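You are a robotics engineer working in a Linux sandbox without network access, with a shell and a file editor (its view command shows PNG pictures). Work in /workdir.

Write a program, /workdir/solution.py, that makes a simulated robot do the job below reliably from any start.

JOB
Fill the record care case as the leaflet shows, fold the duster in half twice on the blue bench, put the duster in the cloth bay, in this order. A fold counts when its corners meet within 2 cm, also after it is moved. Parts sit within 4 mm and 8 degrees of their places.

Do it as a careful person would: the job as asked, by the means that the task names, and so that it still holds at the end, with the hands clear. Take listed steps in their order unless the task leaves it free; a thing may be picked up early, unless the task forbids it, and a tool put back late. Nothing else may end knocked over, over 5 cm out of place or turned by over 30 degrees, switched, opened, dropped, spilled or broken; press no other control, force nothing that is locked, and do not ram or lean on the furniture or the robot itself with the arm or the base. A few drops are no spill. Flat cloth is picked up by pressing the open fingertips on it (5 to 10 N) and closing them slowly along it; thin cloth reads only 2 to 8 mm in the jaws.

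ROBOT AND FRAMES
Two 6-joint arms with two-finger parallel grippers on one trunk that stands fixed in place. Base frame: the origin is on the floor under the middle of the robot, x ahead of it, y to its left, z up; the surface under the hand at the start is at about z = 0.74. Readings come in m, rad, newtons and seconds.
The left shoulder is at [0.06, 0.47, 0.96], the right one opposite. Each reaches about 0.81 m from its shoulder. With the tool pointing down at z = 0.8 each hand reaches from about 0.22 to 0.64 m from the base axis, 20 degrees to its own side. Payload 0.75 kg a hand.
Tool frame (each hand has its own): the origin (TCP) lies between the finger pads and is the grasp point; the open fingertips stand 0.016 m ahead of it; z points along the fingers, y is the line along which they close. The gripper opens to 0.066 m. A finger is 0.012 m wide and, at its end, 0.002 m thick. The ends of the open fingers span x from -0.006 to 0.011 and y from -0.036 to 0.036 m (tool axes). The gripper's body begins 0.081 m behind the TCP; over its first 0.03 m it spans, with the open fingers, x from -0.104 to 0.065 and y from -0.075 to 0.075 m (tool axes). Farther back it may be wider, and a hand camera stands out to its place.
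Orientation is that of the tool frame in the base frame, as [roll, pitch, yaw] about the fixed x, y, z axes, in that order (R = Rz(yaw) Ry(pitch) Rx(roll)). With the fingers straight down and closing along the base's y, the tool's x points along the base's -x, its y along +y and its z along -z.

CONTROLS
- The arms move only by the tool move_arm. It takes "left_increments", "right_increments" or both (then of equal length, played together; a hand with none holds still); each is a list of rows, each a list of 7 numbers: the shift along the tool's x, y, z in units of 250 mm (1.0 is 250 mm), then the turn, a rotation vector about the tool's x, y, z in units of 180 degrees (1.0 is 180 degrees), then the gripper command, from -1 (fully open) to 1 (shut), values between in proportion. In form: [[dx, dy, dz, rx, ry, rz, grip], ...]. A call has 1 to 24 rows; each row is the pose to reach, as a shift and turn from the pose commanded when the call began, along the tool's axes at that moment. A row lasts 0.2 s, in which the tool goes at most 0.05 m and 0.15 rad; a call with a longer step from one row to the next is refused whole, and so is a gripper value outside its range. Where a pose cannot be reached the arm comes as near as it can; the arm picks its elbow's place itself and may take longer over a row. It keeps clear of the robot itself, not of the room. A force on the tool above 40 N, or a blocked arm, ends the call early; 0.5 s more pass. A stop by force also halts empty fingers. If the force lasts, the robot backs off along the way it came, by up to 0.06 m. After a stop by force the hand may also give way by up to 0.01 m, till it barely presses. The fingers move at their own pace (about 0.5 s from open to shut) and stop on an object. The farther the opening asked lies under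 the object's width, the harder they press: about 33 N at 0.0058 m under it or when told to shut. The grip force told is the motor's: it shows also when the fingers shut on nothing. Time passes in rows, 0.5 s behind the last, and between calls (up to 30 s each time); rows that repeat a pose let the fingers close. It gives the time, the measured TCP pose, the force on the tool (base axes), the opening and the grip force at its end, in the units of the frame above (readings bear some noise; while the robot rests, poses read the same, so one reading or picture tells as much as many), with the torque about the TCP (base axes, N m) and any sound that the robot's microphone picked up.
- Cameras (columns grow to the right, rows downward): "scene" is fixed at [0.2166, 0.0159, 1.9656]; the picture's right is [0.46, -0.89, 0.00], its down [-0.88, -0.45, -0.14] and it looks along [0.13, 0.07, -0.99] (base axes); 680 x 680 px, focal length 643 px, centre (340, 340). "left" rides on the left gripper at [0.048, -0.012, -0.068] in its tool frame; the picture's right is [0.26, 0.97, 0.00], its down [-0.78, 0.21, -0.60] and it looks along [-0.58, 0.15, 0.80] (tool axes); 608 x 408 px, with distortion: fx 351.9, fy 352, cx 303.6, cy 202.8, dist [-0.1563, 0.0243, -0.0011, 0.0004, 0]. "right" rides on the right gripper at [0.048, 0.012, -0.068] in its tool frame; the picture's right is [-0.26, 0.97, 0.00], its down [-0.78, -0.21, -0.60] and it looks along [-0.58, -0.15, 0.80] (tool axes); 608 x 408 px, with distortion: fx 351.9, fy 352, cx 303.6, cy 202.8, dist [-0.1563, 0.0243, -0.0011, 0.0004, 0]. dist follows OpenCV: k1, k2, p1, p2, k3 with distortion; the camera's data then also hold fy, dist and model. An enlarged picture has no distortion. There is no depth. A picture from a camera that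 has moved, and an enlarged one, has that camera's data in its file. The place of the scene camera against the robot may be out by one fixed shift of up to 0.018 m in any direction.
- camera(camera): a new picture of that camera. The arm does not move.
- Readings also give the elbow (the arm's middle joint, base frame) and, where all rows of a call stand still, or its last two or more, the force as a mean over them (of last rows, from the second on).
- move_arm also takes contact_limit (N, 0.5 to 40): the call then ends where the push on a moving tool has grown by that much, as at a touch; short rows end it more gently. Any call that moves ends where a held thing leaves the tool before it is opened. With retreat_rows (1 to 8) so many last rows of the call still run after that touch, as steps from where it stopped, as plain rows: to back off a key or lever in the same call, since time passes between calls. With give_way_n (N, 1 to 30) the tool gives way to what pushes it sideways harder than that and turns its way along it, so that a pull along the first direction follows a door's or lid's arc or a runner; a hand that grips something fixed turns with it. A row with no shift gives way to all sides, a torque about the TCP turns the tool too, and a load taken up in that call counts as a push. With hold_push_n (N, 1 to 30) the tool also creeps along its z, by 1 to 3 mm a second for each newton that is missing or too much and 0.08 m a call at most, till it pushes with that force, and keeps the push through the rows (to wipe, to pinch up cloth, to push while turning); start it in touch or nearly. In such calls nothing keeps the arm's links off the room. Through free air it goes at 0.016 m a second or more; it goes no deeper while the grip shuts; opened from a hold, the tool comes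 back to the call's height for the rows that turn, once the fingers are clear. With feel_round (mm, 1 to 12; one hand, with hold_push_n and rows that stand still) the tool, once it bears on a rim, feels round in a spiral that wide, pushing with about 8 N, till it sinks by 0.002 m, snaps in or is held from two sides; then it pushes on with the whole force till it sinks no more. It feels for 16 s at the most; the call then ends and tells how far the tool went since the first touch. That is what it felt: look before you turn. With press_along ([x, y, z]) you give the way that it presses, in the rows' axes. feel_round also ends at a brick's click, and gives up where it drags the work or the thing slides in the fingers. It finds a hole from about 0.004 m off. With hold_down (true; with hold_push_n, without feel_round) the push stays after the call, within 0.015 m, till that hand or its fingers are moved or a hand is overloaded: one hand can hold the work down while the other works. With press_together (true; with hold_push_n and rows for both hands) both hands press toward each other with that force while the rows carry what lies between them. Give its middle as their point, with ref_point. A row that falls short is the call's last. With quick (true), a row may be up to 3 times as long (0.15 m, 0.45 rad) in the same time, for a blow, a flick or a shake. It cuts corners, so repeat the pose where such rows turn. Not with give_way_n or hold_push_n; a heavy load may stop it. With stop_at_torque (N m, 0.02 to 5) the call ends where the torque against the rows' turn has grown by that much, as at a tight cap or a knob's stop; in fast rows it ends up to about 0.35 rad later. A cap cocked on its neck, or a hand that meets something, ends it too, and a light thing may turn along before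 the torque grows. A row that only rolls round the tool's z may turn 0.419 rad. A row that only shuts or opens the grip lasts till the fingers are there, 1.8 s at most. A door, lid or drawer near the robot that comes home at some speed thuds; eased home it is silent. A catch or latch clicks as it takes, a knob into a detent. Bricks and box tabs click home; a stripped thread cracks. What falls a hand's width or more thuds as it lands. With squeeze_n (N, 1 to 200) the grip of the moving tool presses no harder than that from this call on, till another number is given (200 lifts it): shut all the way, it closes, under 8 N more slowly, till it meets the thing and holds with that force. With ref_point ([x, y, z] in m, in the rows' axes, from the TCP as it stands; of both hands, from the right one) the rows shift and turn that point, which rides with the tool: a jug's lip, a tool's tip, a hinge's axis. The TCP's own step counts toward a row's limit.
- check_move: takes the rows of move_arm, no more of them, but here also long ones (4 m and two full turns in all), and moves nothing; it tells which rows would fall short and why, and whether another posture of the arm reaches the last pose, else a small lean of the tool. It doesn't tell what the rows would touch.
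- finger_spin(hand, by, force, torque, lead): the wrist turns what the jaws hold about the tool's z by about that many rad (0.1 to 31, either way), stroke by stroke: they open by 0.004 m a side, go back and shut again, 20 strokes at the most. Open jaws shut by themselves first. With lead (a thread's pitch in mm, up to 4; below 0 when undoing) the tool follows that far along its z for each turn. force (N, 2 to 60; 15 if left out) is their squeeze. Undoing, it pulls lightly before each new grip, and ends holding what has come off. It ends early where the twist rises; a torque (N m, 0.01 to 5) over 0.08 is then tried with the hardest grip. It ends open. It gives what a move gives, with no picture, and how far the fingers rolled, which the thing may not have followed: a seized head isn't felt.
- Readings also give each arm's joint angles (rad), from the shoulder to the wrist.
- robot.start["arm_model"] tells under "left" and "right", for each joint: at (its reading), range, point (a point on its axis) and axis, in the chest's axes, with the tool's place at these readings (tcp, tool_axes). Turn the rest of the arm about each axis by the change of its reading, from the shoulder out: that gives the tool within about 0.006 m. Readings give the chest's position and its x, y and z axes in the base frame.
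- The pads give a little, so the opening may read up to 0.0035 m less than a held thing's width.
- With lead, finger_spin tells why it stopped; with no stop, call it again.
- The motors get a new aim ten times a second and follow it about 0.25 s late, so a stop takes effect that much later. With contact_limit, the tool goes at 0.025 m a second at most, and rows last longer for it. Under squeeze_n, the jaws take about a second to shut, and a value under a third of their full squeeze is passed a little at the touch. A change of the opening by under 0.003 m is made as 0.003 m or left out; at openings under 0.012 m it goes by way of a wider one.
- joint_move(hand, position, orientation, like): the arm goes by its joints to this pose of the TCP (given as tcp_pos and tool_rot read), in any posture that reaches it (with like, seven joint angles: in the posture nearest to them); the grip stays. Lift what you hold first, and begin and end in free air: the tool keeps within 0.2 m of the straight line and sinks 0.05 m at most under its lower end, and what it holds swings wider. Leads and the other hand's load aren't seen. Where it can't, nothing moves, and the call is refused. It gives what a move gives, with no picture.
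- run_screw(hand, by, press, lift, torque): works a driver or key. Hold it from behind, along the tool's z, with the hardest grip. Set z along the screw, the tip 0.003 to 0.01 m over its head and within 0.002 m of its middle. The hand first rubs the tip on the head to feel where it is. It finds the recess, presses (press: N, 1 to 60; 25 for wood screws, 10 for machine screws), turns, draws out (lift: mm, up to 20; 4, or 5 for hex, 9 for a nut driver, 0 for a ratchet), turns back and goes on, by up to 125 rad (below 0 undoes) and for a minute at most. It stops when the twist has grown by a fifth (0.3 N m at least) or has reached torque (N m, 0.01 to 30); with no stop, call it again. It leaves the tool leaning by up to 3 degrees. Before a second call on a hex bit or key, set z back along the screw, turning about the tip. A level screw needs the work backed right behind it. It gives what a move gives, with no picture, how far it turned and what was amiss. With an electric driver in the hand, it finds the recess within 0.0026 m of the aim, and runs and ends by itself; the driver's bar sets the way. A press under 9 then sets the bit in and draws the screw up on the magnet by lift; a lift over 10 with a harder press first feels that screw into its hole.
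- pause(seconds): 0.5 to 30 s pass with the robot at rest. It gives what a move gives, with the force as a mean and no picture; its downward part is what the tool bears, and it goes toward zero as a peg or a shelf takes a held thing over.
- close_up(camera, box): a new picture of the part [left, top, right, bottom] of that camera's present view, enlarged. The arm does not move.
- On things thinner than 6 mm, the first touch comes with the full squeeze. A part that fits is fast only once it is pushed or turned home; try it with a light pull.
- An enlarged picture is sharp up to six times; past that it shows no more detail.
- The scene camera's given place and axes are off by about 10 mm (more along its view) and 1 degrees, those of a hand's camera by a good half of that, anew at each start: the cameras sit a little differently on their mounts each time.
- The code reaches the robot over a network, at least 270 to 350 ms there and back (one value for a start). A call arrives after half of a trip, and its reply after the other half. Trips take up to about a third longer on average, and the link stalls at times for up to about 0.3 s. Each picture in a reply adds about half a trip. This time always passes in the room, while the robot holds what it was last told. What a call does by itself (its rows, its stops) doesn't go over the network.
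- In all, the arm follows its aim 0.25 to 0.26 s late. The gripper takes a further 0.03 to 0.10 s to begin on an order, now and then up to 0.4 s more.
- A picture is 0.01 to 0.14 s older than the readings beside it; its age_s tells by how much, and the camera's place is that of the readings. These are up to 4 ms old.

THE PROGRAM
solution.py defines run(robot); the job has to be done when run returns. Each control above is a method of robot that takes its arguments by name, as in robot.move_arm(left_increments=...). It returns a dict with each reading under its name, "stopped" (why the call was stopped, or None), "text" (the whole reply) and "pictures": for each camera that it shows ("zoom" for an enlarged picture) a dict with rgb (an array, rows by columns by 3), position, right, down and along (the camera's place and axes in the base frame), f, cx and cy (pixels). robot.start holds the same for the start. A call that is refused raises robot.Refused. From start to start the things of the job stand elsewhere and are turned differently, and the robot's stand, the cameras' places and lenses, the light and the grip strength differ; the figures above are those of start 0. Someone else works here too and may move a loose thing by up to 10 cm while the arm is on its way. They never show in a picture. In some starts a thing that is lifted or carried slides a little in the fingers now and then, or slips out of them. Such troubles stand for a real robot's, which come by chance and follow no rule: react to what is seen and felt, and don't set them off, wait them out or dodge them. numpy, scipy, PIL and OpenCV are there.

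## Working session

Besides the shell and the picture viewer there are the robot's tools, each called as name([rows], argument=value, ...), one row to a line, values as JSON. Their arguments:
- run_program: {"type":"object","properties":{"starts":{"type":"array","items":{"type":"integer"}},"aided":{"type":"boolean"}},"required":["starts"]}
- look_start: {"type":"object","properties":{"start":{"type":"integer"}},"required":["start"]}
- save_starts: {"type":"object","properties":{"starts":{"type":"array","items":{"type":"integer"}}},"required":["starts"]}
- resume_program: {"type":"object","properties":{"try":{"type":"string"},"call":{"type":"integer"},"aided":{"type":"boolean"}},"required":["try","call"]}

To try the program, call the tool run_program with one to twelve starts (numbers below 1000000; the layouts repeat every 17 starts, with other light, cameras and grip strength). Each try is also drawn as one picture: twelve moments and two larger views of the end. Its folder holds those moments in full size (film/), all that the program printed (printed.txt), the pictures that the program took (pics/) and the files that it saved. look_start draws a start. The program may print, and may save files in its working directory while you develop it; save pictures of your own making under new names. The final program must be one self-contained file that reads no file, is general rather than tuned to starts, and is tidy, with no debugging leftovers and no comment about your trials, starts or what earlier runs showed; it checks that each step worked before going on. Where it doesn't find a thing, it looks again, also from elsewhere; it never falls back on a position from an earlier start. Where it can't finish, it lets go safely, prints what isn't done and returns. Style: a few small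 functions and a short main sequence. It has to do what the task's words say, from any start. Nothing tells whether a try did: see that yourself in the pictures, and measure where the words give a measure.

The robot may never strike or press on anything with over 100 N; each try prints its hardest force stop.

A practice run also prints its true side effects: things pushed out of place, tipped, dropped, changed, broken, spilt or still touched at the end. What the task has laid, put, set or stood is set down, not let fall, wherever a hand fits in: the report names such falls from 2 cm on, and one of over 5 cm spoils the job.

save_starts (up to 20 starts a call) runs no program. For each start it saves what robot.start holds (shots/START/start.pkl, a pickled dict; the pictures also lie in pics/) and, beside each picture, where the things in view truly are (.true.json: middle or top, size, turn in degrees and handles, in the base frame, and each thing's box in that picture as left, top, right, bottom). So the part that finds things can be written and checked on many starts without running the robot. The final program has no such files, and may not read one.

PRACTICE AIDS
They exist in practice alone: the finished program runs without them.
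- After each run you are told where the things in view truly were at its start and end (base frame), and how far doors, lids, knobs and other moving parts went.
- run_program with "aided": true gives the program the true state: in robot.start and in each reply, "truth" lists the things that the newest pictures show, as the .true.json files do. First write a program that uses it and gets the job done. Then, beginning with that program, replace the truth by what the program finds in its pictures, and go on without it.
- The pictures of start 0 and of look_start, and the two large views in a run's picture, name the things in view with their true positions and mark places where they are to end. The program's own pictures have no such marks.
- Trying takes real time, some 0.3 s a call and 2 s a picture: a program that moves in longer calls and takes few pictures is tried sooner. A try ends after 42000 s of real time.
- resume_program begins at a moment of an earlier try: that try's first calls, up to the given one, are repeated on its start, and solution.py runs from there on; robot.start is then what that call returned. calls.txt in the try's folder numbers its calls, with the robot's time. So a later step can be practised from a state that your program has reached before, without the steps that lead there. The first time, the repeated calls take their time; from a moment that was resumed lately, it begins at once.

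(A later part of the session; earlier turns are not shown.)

run_program(starts=[148,157,153,158,159,160,161,162,163,164,165,166], aided=true)

```text
start 148: the program ran to its end; ended at 1078 s after 410 calls; force stops 0; side effects: none; picture: runs/151_start148/film.png
truly, at the start (base frame, m): wash bottle middle [0.63, -0.158, 0.788], turned -56.0 degrees; stylus fluid bottle middle [0.603, -0.238, 0.771], turned -107.0 degrees; stylus brush middle [0.643, -0.224, 0.761], turned -90.0 degrees; record weight middle [0.63, -0.063, 0.762], turned -98.0 degrees; single adapter middle [0.547, -0.183, 0.754], turned -65.0 degrees; bubble level middle [0.534, -0.263, 0.753], turned -95.0 degrees; record brush middle [0.571, 0.073, 0.755], turned -97.0 degrees; spare stylus pod middle [0.634, -0.311, 0.756], turned -86.0 degrees; duster middle [0.47, 0.271, 0.742], its own corners [[0.301, 0.39, 0.741], [0.341, 0.115, 0.741], [0.637, 0.146, 0.741], [0.594, 0.438, 0.741]], 98% lying open; blue bench top [0.625, 0.1, 0.74], turned -90.0 degrees; cloth bay top [0.4, -0.071, 0.746], turned -90.0 degrees
truly, at the end (base frame, m): wash bottle middle [0.463, -0.203, 0.794], turned -10.0 degrees; stylus fluid bottle middle [0.463, -0.257, 0.777], turned -137.0 degrees; stylus brush middle [0.462, -0.311, 0.767], turned -30.0 degrees; record weight middle [0.398, -0.204, 0.768], turned -83.0 degrees; single adapter middle [0.398, -0.264, 0.76], turned 9.0 degrees; bubble level middle [0.396, -0.314, 0.759], turned -6.0 degrees; record brush middle [0.331, -0.225, 0.761], turned -91.0 degrees; spare stylus pod middle [0.331, -0.309, 0.762], turned 0.0 degrees; duster middle [0.335, 0.137, 0.743], its own corners [[0.27, 0.219, 0.741], [0.27, 0.221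, 0.741], [0.228, 0.141, 0.737], [0.229, 0.134, 0.737]], 31% lying open; blue bench top [0.625, 0.1, 0.74], turned -90.0 degrees; cloth bay top [0.398, -0.071, 0.746], turned -90.0 degrees
Stopped: the duster's outline was not found. Not done: fold the duster twice; put the duster in its bay.

start 157: the program ran to its end; ended at 1398 s after 515 calls; force stops 0; side effects: none; picture: runs/151_start157/film.png
truly, at the start (base frame, m): wash bottle middle [0.652, -0.155, 0.788], turned -71.0 degrees; stylus fluid bottle middle [0.706, -0.163, 0.771], turned -68.0 degrees; stylus brush middle [0.587, -0.321, 0.761], turned -76.0 degrees; record weight middle [0.635, -0.062, 0.762], turned -55.0 degrees; single adapter middle [0.554, -0.172, 0.754], turned -95.0 degrees; bubble level middle [0.549, -0.273, 0.753], turned -105.0 degrees; record brush middle [0.542, -0.004, 0.755], turned -98.0 degrees; spare stylus pod middle [0.63, -0.255, 0.756], turned -56.0 degrees; duster middle [0.47, 0.271, 0.742], its own corners [[0.301, 0.39, 0.741], [0.341, 0.115, 0.741], [0.637, 0.146, 0.741], [0.594, 0.438, 0.741]], 98% lying open; blue bench top [0.625, 0.1, 0.74], turned -90.0 degrees; cloth bay top [0.4, -0.071, 0.746], turned -90.0 degrees; record care case middle [0.4, -0.155, 0.755], turned -90.0 degrees
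truly, at the end (base frame, m): wash bottle middle [0.467, -0.2, 0.794], turned 17.0 degrees; stylus fluid bottle middle [0.466, -0.258, 0.777], turned 7.0 degrees; stylus brush middle [0.466, -0.308, 0.767], turned -15.0 degrees; record weight middle [0.4, -0.204, 0.768], turned -23.0 degrees; single adapter middle [0.399, -0.265, 0.76], turned -18.0 degrees; bubble level middle [0.401, -0.313, 0.759], turned -44.0 degrees; record brush middle [0.335, -0.225, 0.761], turned -90.0 degrees; spare stylus pod middle [0.335, -0.31, 0.762], turned 180.0 degrees; duster middle [0.389, -0.064, 0.75], its own corners [[0.457, 0.013, 0.747], [0.437, 0.017, 0.75], [0.439, 0.017, 0.749], [0.45, 0.017, 0.747]], 26% lying open; blue bench top [0.625, 0.1, 0.74], turned -90.0 degrees; cloth bay top [0.4, -0.071, 0.746], turned -90.0 degrees

start 153: the program ran to its end; ended at 1045 s after 442 calls; force stops 0; side effects: none; picture: runs/151_start153/film.png
truly, at the start (base frame, m): wash bottle middle [0.678, -0.133, 0.788], turned -106.0 degrees; stylus fluid bottle middle [0.601, -0.178, 0.771], turned -86.0 degrees; stylus brush middle [0.559, -0.227, 0.761], turned -109.0 degrees; record weight middle [0.553, -0.098, 0.762], turned -86.0 degrees; single adapter middle [0.544, -0.159, 0.754], turned -90.0 degrees; bubble level middle [0.65, -0.189, 0.753], turned -57.0 degrees; record brush middle [0.554, 0.023, 0.755], turned -112.0 degrees; spare stylus pod middle [0.63, -0.328, 0.756], turned -48.0 degrees; duster middle [0.47, 0.271, 0.742], its own corners [[0.301, 0.39, 0.741], [0.341, 0.115, 0.741], [0.637, 0.146, 0.741], [0.594, 0.438, 0.741]], 98% lying open; blue bench top [0.625, 0.1, 0.74], turned -90.0 degrees; cloth bay top [0.4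, -0.071, 0.746], turned -90.0 degrees
truly, at the end (base frame, m): wash bottle middle [0.466, -0.201, 0.794], turned -149.0 degrees; stylus fluid bottle middle [0.468, -0.257, 0.777], turned -117.0 degrees; stylus brush middle [0.467, -0.308, 0.767], turned -34.0 degrees; record weight middle [0.4, -0.204, 0.768], turned -87.0 degrees; single adapter middle [0.4, -0.264, 0.76], turned -31.0 degrees; bubble level middle [0.4, -0.313, 0.759], turned -151.0 degrees; record brush middle [0.336, -0.225, 0.761], turned -90.0 degrees; spare stylus pod middle [0.334, -0.309, 0.762], turned -180.0 degrees; duster middle [0.391, -0.065, 0.749], its own corners [[0.467, -0.003, 0.747], [0.46, 0.002, 0.75], [0.461, 0.008, 0.748], [0.464, 0.007, 0.747]], 26% lying open; blue bench top [0.625, 0.1, 0.74], turned -90.0 degrees; cloth bay top [0.4, -0.071, 0.746], turned -90.0 degrees

start 158: the program ran to its end; ended at 1026 s after 421 calls; force stops 0; side effects: none; picture: runs/151_start158/film.png
truly, at the start (base frame, m): wash bottle middle [0.644, -0.158, 0.788], turned -55.0 degrees; stylus fluid bottle middle [0.667, -0.229, 0.771], turned -64.0 degrees; stylus brush middle [0.55, -0.337, 0.761], turned -75.0 degrees; record weight middle [0.561, -0.075, 0.762], turned -99.0 degrees; single adapter middle [0.563, -0.152, 0.754], turned -68.0 degrees; bubble level middle [0.612, -0.237, 0.753], turned -85.0 degrees; record brush middle [0.574, 0.06, 0.755], turned -74.0 degrees; spare stylus pod middle [0.642, -0.33, 0.756], turned -52.0 degrees; duster middle [0.47, 0.271, 0.742], its own corners [[0.301, 0.39, 0.741], [0.341, 0.115, 0.741], [0.637, 0.146, 0.741], [0.594, 0.439, 0.741]], 98% lying open; blue bench top [0.625, 0.1, 0.74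], turned -90.0 degrees; cloth bay top [0.4, -0.071, 0.746], turned -90.0 degrees; record care case middle [0.4, -0.155, 0.755], turned -90.0 degrees
truly, at the end (base frame, m): wash bottle middle [0.466, -0.201, 0.794], turned -100.0 degrees; stylus fluid bottle middle [0.467, -0.256, 0.777], turned -124.0 degrees; stylus brush middle [0.465, -0.309, 0.767], turned 11.0 degrees; record weight middle [0.401, -0.203, 0.768], turned -68.0 degrees; single adapter middle [0.4, -0.264, 0.76], turned -23.0 degrees; bubble level middle [0.401, -0.312, 0.759], turned 155.0 degrees; record brush middle [0.334, -0.225, 0.761], turned -90.0 degrees; spare stylus pod middle [0.334, -0.31, 0.762], turned -180.0 degrees; duster middle [0.393, -0.075, 0.754], its own corners [[0.456, -0.009, 0.747], [0.465, -0.011, 0.749], [0.466, -0.003, 0.748], [0.456, -0.006, 0.747]], 25% lying open; blue bench top [0.625, 0.1, 0.74], turned -90.0 degrees; cloth bay top [0.4, -0.071, 0.746], turned -90.0 degrees

start 159: the program ran to its end; ended at 1074 s after 458 calls; force stops 0; side effects: none; picture: runs/151_start159/film.png
truly, at the start (base frame, m): wash bottle middle [0.654, -0.119, 0.788], turned -104.0 degrees; stylus fluid bottle middle [0.691, -0.204, 0.771], turned -108.0 degrees; stylus brush middle [0.551, -0.305, 0.761], turned -102.0 degrees; record weight middle [0.633, -0.049, 0.762], turned -87.0 degrees; single adapter middle [0.566, -0.147, 0.754], turned -69.0 degrees; bubble level middle [0.608, -0.239, 0.753], turned -111.0 degrees; record brush middle [0.545, -0.042, 0.755], turned -100.0 degrees; spare stylus pod middle [0.548, -0.225, 0.756], turned -54.0 degrees; duster middle [0.47, 0.271, 0.742], its own corners [[0.301, 0.39, 0.741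], [0.341, 0.115, 0.741], [0.637, 0.146, 0.741], [0.594, 0.438, 0.741]], 98% lying open; blue bench top [0.625, 0.1, 0.74], turned -90.0 degrees; cloth bay top [0.4, -0.071, 0.746], turned -90.0 degrees; record care case middle [0.4, -0.155, 0.755], turned -90.0 degrees
truly, at the end (base frame, m): wash bottle middle [0.467, -0.2, 0.794], turned -165.0 degrees; stylus fluid bottle middle [0.466, -0.257, 0.777], turned -168.0 degrees; stylus brush middle [0.467, -0.31, 0.767], turned -11.0 degrees; record weight middle [0.401, -0.203, 0.768], turned -42.0 degrees; single adapter middle [0.4, -0.264, 0.76], turned -9.0 degrees; bubble level middle [0.4, -0.313, 0.759], turned 144.0 degrees; record brush middle [0.335, -0.224, 0.761], turned 90.0 degrees; spare stylus pod middle [0.335, -0.308, 0.762], turned 1.0 degrees; duster middle [0.411, -0.082, 0.748], its own corners [[0.493, -0.026, 0.747], [0.493, -0.026, 0.75], [0.493, -0.025, 0.748], [0.492, -0.025, 0.747]], 26% lying open; blue bench top [0.625, 0.1, 0.74], turned -90.0 degrees; cloth bay top [0.4, -0.071, 0.746], turned -90.0 degrees

start 160: the program ran to its end; ended at 966 s after 397 calls; force stops 0; side effects: none; picture: runs/151_start160/film.png
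truly, at the start (base frame, m): wash bottle middle [0.683, -0.301, 0.788], turned -70.0 degrees; stylus fluid bottle middle [0.623, -0.301, 0.771], turned -59.0 degrees; stylus brush middle [0.65, -0.492, 0.761], turned -99.0 degrees; record weight middle [0.635, -0.212, 0.762], turned -78.0 degrees; single adapter middle [0.541, -0.311, 0.754], turned -95.0 degrees; bubble level middle [0.613, -0.451, 0.753], turned -89.0 degrees; record brush middle [0.543, -0.22, 0.755], turned -88.0 degrees; spare stylus pod middle [0.684, -0.413, 0.756], turned -61.0 degrees; duster middle [0.47, 0.071, 0.742], its own corners [[0.301, 0.19, 0.741], [0.341, -0.085, 0.741], [0.637, -0.054, 0.741], [0.594, 0.238, 0.741]], 98% lying open; blue bench top [0.625, -0.1, 0.74], turned -90.0 degrees; cloth bay top [0.4, -0.271, 0.746], turned -90.0 degrees; record care case middle [0.4, -0.355, 0.755], turned -90.0 degrees
truly, at the end (base frame, m): wash bottle middle [0.466, -0.4, 0.794], turned -130.0 degrees; stylus fluid bottle middle [0.466, -0.457, 0.777], turned -74.0 degrees; stylus brush middle [0.465, -0.509, 0.767], turned 171.0 degrees; record weight middle [0.4, -0.405, 0.768], turned -3.0 degrees; single adapter middle [0.401, -0.463, 0.76], turned -155.0 degrees; bubble level middle [0.401, -0.513, 0.759], turned -150.0 degrees; record brush middle [0.335, -0.424, 0.761], turned -90.0 degrees; spare stylus pod middle [0.334, -0.509, 0.762], turned 0.0 degrees; duster middle [0.4, -0.282, 0.749], its own corners [[0.488, -0.233, 0.747], [0.479, -0.227, 0.75], [0.481, -0.226, 0.749], [0.487, -0.23, 0.747]], 26% lying open; blue bench top [0.625, -0.1, 0.74], turned -90.0 degrees; cloth bay top [0.4, -0.271, 0.746], turned -90.0 degrees; record care case middle [0.4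, -0.355, 0.755], turned -90.0 degrees

start 161: the program ran to its end; ended at 1009 s after 415 calls; force stops 0; side effects: none; picture: runs/151_start161/film.png
truly, at the start (base frame, m): wash bottle middle [0.616, -0.142, 0.788], turned -70.0 degrees; stylus fluid bottle middle [0.6, -0.244, 0.771], turned -57.0 degrees; stylus brush middle [0.507, -0.371, 0.761], turned -93.0 degrees; record weight middle [0.55, -0.088, 0.762], turned -85.0 degrees; single adapter middle [0.551, -0.167, 0.754], turned -82.0 degrees; bubble level middle [0.548, -0.248, 0.753], turned -85.0 degrees; record brush middle [0.567, 0.009, 0.755], turned -91.0 degrees; spare stylus pod middle [0.62, -0.322, 0.756], turned -108.0 degrees; duster middle [0.47, 0.271, 0.742], its own corners [[0.301, 0.39, 0.741], [0.341, 0.115, 0.741], [0.637, 0.146, 0.741], [0.594, 0.438, 0.741]], 98% lying open; blue bench top [0.625, 0.1, 0.74], turned -90.0 degrees; cloth bay top [0.4, -0.071, 0.746], turned -90.0 degrees; record care case middle [0.4, -0.155, 0.755], turned -90.0 degrees
truly, at the end (base frame, m): wash bottle middle [0.465, -0.201, 0.794], turned -101.0 degrees; stylus fluid bottle middle [0.466, -0.256, 0.777], turned -58.0 degrees; stylus brush middle [0.466, -0.309, 0.767], turned 57.0 degrees; record weight middle [0.4, -0.203, 0.768], turned -40.0 degrees; single adapter middle [0.4, -0.263, 0.76], turned -37.0 degrees; bubble level middle [0.4, -0.312, 0.759], turned 4.0 degrees; record brush middle [0.334, -0.225, 0.761], turned 90.0 degrees; spare stylus pod middle [0.333, -0.31, 0.762], turned 90.0 degrees; duster middle [0.399, -0.066, 0.75], its own corners [[0.467, 0.007, 0.747], [0.465, 0.007, 0.75], [0.464, 0.01, 0.748], [0.463, 0.009, 0.747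]], 26% lying open; blue bench top [0.625, 0.1, 0.74], turned -90.0 degrees; cloth bay top [0.4, -0.071, 0.746], turned -90.0 degrees

start 162: the program ran to its end; ended at 1228 s after 502 calls; force stops 0; side effects: none; picture: runs/151_start162/film.png
truly, at the start (base frame, m): wash bottle middle [0.633, -0.164, 0.788], turned -69.0 degrees; stylus fluid bottle middle [0.696, -0.206, 0.771], turned -76.0 degrees; stylus brush middle [0.576, -0.208, 0.761], turned -60.0 degrees; record weight middle [0.643, -0.058, 0.762], turned -104.0 degrees; single adapter middle [0.543, -0.125, 0.754], turned -114.0 degrees; bubble level middle [0.55, -0.278, 0.753], turned -62.0 degrees; record brush middle [0.564, 0.064, 0.755], turned -78.0 degrees; spare stylus pod middle [0.644, -0.343, 0.756], turned -113.0 degrees; duster middle [0.47, 0.271, 0.742], its own corners [[0.301, 0.39, 0.741], [0.341, 0.115, 0.741], [0.637, 0.146, 0.741], [0.594, 0.439, 0.741]], 98% lying open; blue bench top [0.625, 0.1, 0.74], turned -90.0 degrees; cloth bay top [0.4, -0.071, 0.746], turned -90.0 degrees
truly, at the end (base frame, m): wash bottle middle [0.464, -0.202, 0.794], turned -25.0 degrees; stylus fluid bottle middle [0.465, -0.257, 0.777], turned -31.0 degrees; stylus brush middle [0.464, -0.31, 0.767], turned 0.0 degrees; record weight middle [0.399, -0.204, 0.768], turned -58.0 degrees; single adapter middle [0.398, -0.263, 0.76], turned -39.0 degrees; bubble level middle [0.398, -0.313, 0.759], turned 29.0 degrees; record brush middle [0.333, -0.224, 0.761], turned -90.0 degrees; spare stylus pod middle [0.333, -0.308, 0.762], turned 90.0 degrees; duster middle [0.381, -0.062, 0.749], its own corners [[0.45, 0.012, 0.747], [0.443, 0.009, 0.75],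 [0.444, 0.015, 0.748], [0.448, 0.014, 0.747]], 26% lying open; blue bench top [0.625, 0.1, 0.74], turned -90.0 degrees; cloth bay top [0.399, -0.071, 0.746], turned -90.0 degrees

start 163: the program ran to its end; ended at 1033 s after 423 calls; force stops 0; side effects: none; picture: runs/151_start163/film.png
truly, at the start (base frame, m): wash bottle middle [0.626, -0.09, 0.788], turned -96.0 degrees; stylus fluid bottle middle [0.606, -0.249, 0.771], turned -94.0 degrees; stylus brush middle [0.486, -0.365, 0.761], turned -86.0 degrees; record weight middle [0.555, -0.09, 0.762], turned -82.0 degrees; single adapter middle [0.629, -0.157, 0.754], turned -88.0 degrees; bubble level middle [0.549, -0.235, 0.753], turned -74.0 degrees; record brush middle [0.542, 0.041, 0.755], turned -88.0 degrees; spare stylus pod middle [0.611, -0.318, 0.756], turned -96.0 degrees; duster middle [0.47, 0.271, 0.742], its own corners [[0.301, 0.39, 0.741], [0.341, 0.115, 0.741], [0.637, 0.146, 0.741], [0.594, 0.438, 0.741]], 98% lying open; blue bench top [0.625, 0.1, 0.74], turned -90.0 degrees; cloth bay top [0.4, -0.071, 0.746], turned -90.0 degrees; record care case middle [0.4, -0.155, 0.755], turned -90.0 degrees
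truly, at the end (base frame, m): wash bottle middle [0.466, -0.202, 0.794], turned -52.0 degrees; stylus fluid bottle middle [0.467, -0.257, 0.777], turned -109.0 degrees; stylus brush middle [0.467, -0.309, 0.767], turned -85.0 degrees; record weight middle [0.401, -0.204, 0.768], turned -52.0 degrees; single adapter middle [0.401, -0.264, 0.76], turned 152.0 degrees; bubble level middle [0.4, -0.314, 0.759], turned 16.0 degrees; record brush middle [0.334, -0.224, 0.761], turned -90.0 degrees; spare stylus pod middle [0.335, -0.309, 0.762], turned 0.0 degrees; duster middle [0.39, -0.058, 0.751], its own corners [[0.449, 0.021, 0.747], [0.438, 0.019, 0.749], [0.443, 0.023, 0.748], [0.446, 0.023, 0.747]], 25% lying open; blue bench top [0.625, 0.1, 0.74], turned -90.0 degrees; cloth bay top [0.4, -0.071, 0.746], turned -90.0 degrees

start 164: the program ran to its end; ended at 945 s after 378 calls; force stops 0; side effects: none; picture: runs/151_start164/film.png
truly, at the start (base frame, m): wash bottle middle [0.615, -0.135, 0.788], turned -82.0 degrees; stylus fluid bottle middle [0.616, -0.207, 0.771], turned -72.0 degrees; stylus brush middle [0.572, -0.339, 0.761], turned -104.0 degrees; record weight middle [0.55, -0.083, 0.762], turned -79.0 degrees; single adapter middle [0.558, -0.165, 0.754], turned -93.0 degrees; bubble level middle [0.545, -0.278, 0.753], turned -67.0 degrees; record brush middle [0.564, 0.022, 0.755], turned -92.0 degrees; spare stylus pod middle [0.611, -0.286, 0.756], turned -49.0 degrees; duster middle [0.47, 0.271, 0.742], its own corners [[0.301, 0.39, 0.741], [0.341, 0.115, 0.741], [0.637, 0.146, 0.741], [0.594, 0.439, 0.741]], 98% lying open; blue bench top [0.625, 0.1, 0.74], turned -90.0 degrees; cloth bay top [0.4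, -0.071, 0.746], turned -90.0 degrees; record care case middle [0.4, -0.155, 0.755], turned -90.0 degrees
truly, at the end (base frame, m): wash bottle middle [0.466, -0.201, 0.794], turned -38.0 degrees; stylus fluid bottle middle [0.466, -0.257, 0.777], turned -118.0 degrees; stylus brush middle [0.466, -0.308, 0.767], turned -29.0 degrees; record weight middle [0.399, -0.204, 0.768], turned -34.0 degrees; single adapter middle [0.399, -0.264, 0.76], turned -48.0 degrees; bubble level middle [0.399, -0.313, 0.759], turned 7.0 degrees; record brush middle [0.334, -0.224, 0.761], turned -90.0 degrees; spare stylus pod middle [0.334, -0.309, 0.762], turned 0.0 degrees; duster middle [0.337, 0.122, 0.748], its own corners [[0.269, 0.209, 0.741], [0.269, 0.216, 0.742], [0.22, 0.007, 0.728], [0.394, 0.114, 0.741]], 34% lying open; blue bench top [0.625, 0.1, 0.74], turned -90.0 degrees; cloth bay top [0.4, -0.071, 0.746], turned -90.0 degrees
Stopped: the duster's outline was not found. Not done: fold the duster twice; put the duster in its bay.

start 165: the program ran to its end; ended at 924 s after 378 calls; force stops 0; side effects: none; picture: runs/151_start165/film.png
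truly, at the start (base frame, m): wash bottle middle [0.63, -0.158, 0.788], turned -56.0 degrees; stylus fluid bottle middle [0.603, -0.238, 0.771], turned -107.0 degrees; stylus brush middle [0.643, -0.224, 0.761], turned -90.0 degrees; record weight middle [0.63, -0.063, 0.762], turned -98.0 degrees; single adapter middle [0.547, -0.183, 0.754], turned -65.0 degrees; bubble level middle [0.534, -0.263, 0.753], turned -95.0 degrees; record brush middle [0.571, 0.073, 0.755], turned -97.0 degrees; spare stylus pod middle [0.634, -0.311, 0.756], turned -86.0 degrees; duster middle [0.47, 0.271, 0.742], its own corners [[0.301, 0.39, 0.741], [0.341, 0.115, 0.741], [0.637, 0.146, 0.741], [0.594, 0.438, 0.741]], 98% lying open; blue bench top [0.625, 0.1, 0.74], turned -90.0 degrees; cloth bay top [0.4, -0.071, 0.746], turned -90.0 degrees; record care case middle [0.4, -0.155, 0.755], turned -90.0 degrees
truly, at the end (base frame, m): wash bottle middle [0.466, -0.202, 0.794], turned -10.0 degrees; stylus fluid bottle middle [0.465, -0.257, 0.777], turned -137.0 degrees; stylus brush middle [0.466, -0.31, 0.767], turned -30.0 degrees; record weight middle [0.401, -0.204, 0.768], turned -52.0 degrees; single adapter middle [0.4, -0.264, 0.76], turned 10.0 degrees; bubble level middle [0.399, -0.313, 0.759], turned -5.0 degrees; record brush middle [0.335, -0.225, 0.761], turned -90.0 degrees; spare stylus pod middle [0.335, -0.31, 0.762], turned 1.0 degrees; duster middle [0.334, 0.116, 0.749], its own corners [[0.271, 0.197, 0.741], [0.266, 0.218, 0.741], [0.21, 0.107, 0.723], [0.329, 0.056, 0.741]], 34% lying open; blue bench top [0.625, 0.1, 0.74], turned -90.0 degrees; cloth bay top [0.4, -0.071, 0.746], turned -90.0 degrees
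Stopped: the duster's outline was not found. Not done: fold the duster twice; put the duster in its bay.

start 166: the program ran to its end; ended at 1113 s after 458 calls; force stops 0; side effects: none; picture: runs/151_start166/film.png
truly, at the start (base frame, m): wash bottle middle [0.638, -0.094, 0.788], turned -111.0 degrees; stylus fluid bottle middle [0.619, -0.221, 0.771], turned -73.0 degrees; stylus brush middle [0.531, -0.366, 0.761], turned -85.0 degrees; record weight middle [0.562, -0.07, 0.762], turned -89.0 degrees; single adapter middle [0.553, -0.191, 0.754], turned -86.0 degrees; bubble level middle [0.539, -0.275, 0.753], turned -87.0 degrees; record brush middle [0.565, 0.021, 0.755], turned -96.0 degrees; spare stylus pod middle [0.662, -0.292, 0.756], turned -109.0 degrees; duster middle [0.47, 0.271, 0.742], its own corners [[0.301, 0.39, 0.741], [0.341, 0.115, 0.741], [0.637, 0.146, 0.741], [0.594, 0.438, 0.741]], 98% lying open; blue bench top [0.625, 0.1, 0.74], turned -90.0 degrees; cloth bay top [0.4, -0.071, 0.746], turned -90.0 degrees; record care case middle [0.4, -0.155, 0.755], turned -90.0 degrees
truly, at the end (base frame, m): wash bottle middle [0.465, -0.202, 0.794], turned -36.0 degrees; stylus fluid bottle middle [0.464, -0.256, 0.777], turned -118.0 degrees; stylus brush middle [0.464, -0.31, 0.767], turned 36.0 degrees; record weight middle [0.398, -0.204, 0.768], turned -59.0 degrees; single adapter middle [0.398, -0.264, 0.76], turned 19.0 degrees; bubble level middle [0.398, -0.313, 0.759], turned 2.0 degrees; record brush middle [0.333, -0.225, 0.761], turned -90.0 degrees; spare stylus pod middle [0.332, -0.308, 0.762], turned 180.0 degrees; duster middle [0.382, -0.071, 0.748], its own corners [[0.447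, 0.001, 0.747], [0.449, 0.004, 0.749], [0.45, 0.004, 0.748], [0.445, 0.005, 0.747]], 26% lying open; blue bench top [0.625, 0.1, 0.74], turned -90.0 degrees; cloth bay top [0.398, -0.071, 0.746], turned -90.0 degrees
```

```bash
cd /workdir && wc -l src/*.py
```

```text
  117 src/10_geometry.py
  171 src/20_vision.py
  189 src/25_parts.py
  277 src/30_arm.py
  169 src/35_scene.py
  172 src/40_plan.py
  253 src/50_pack.py
  369 src/60_cloth.py
   48 src/70_main.py
 1765 total
```

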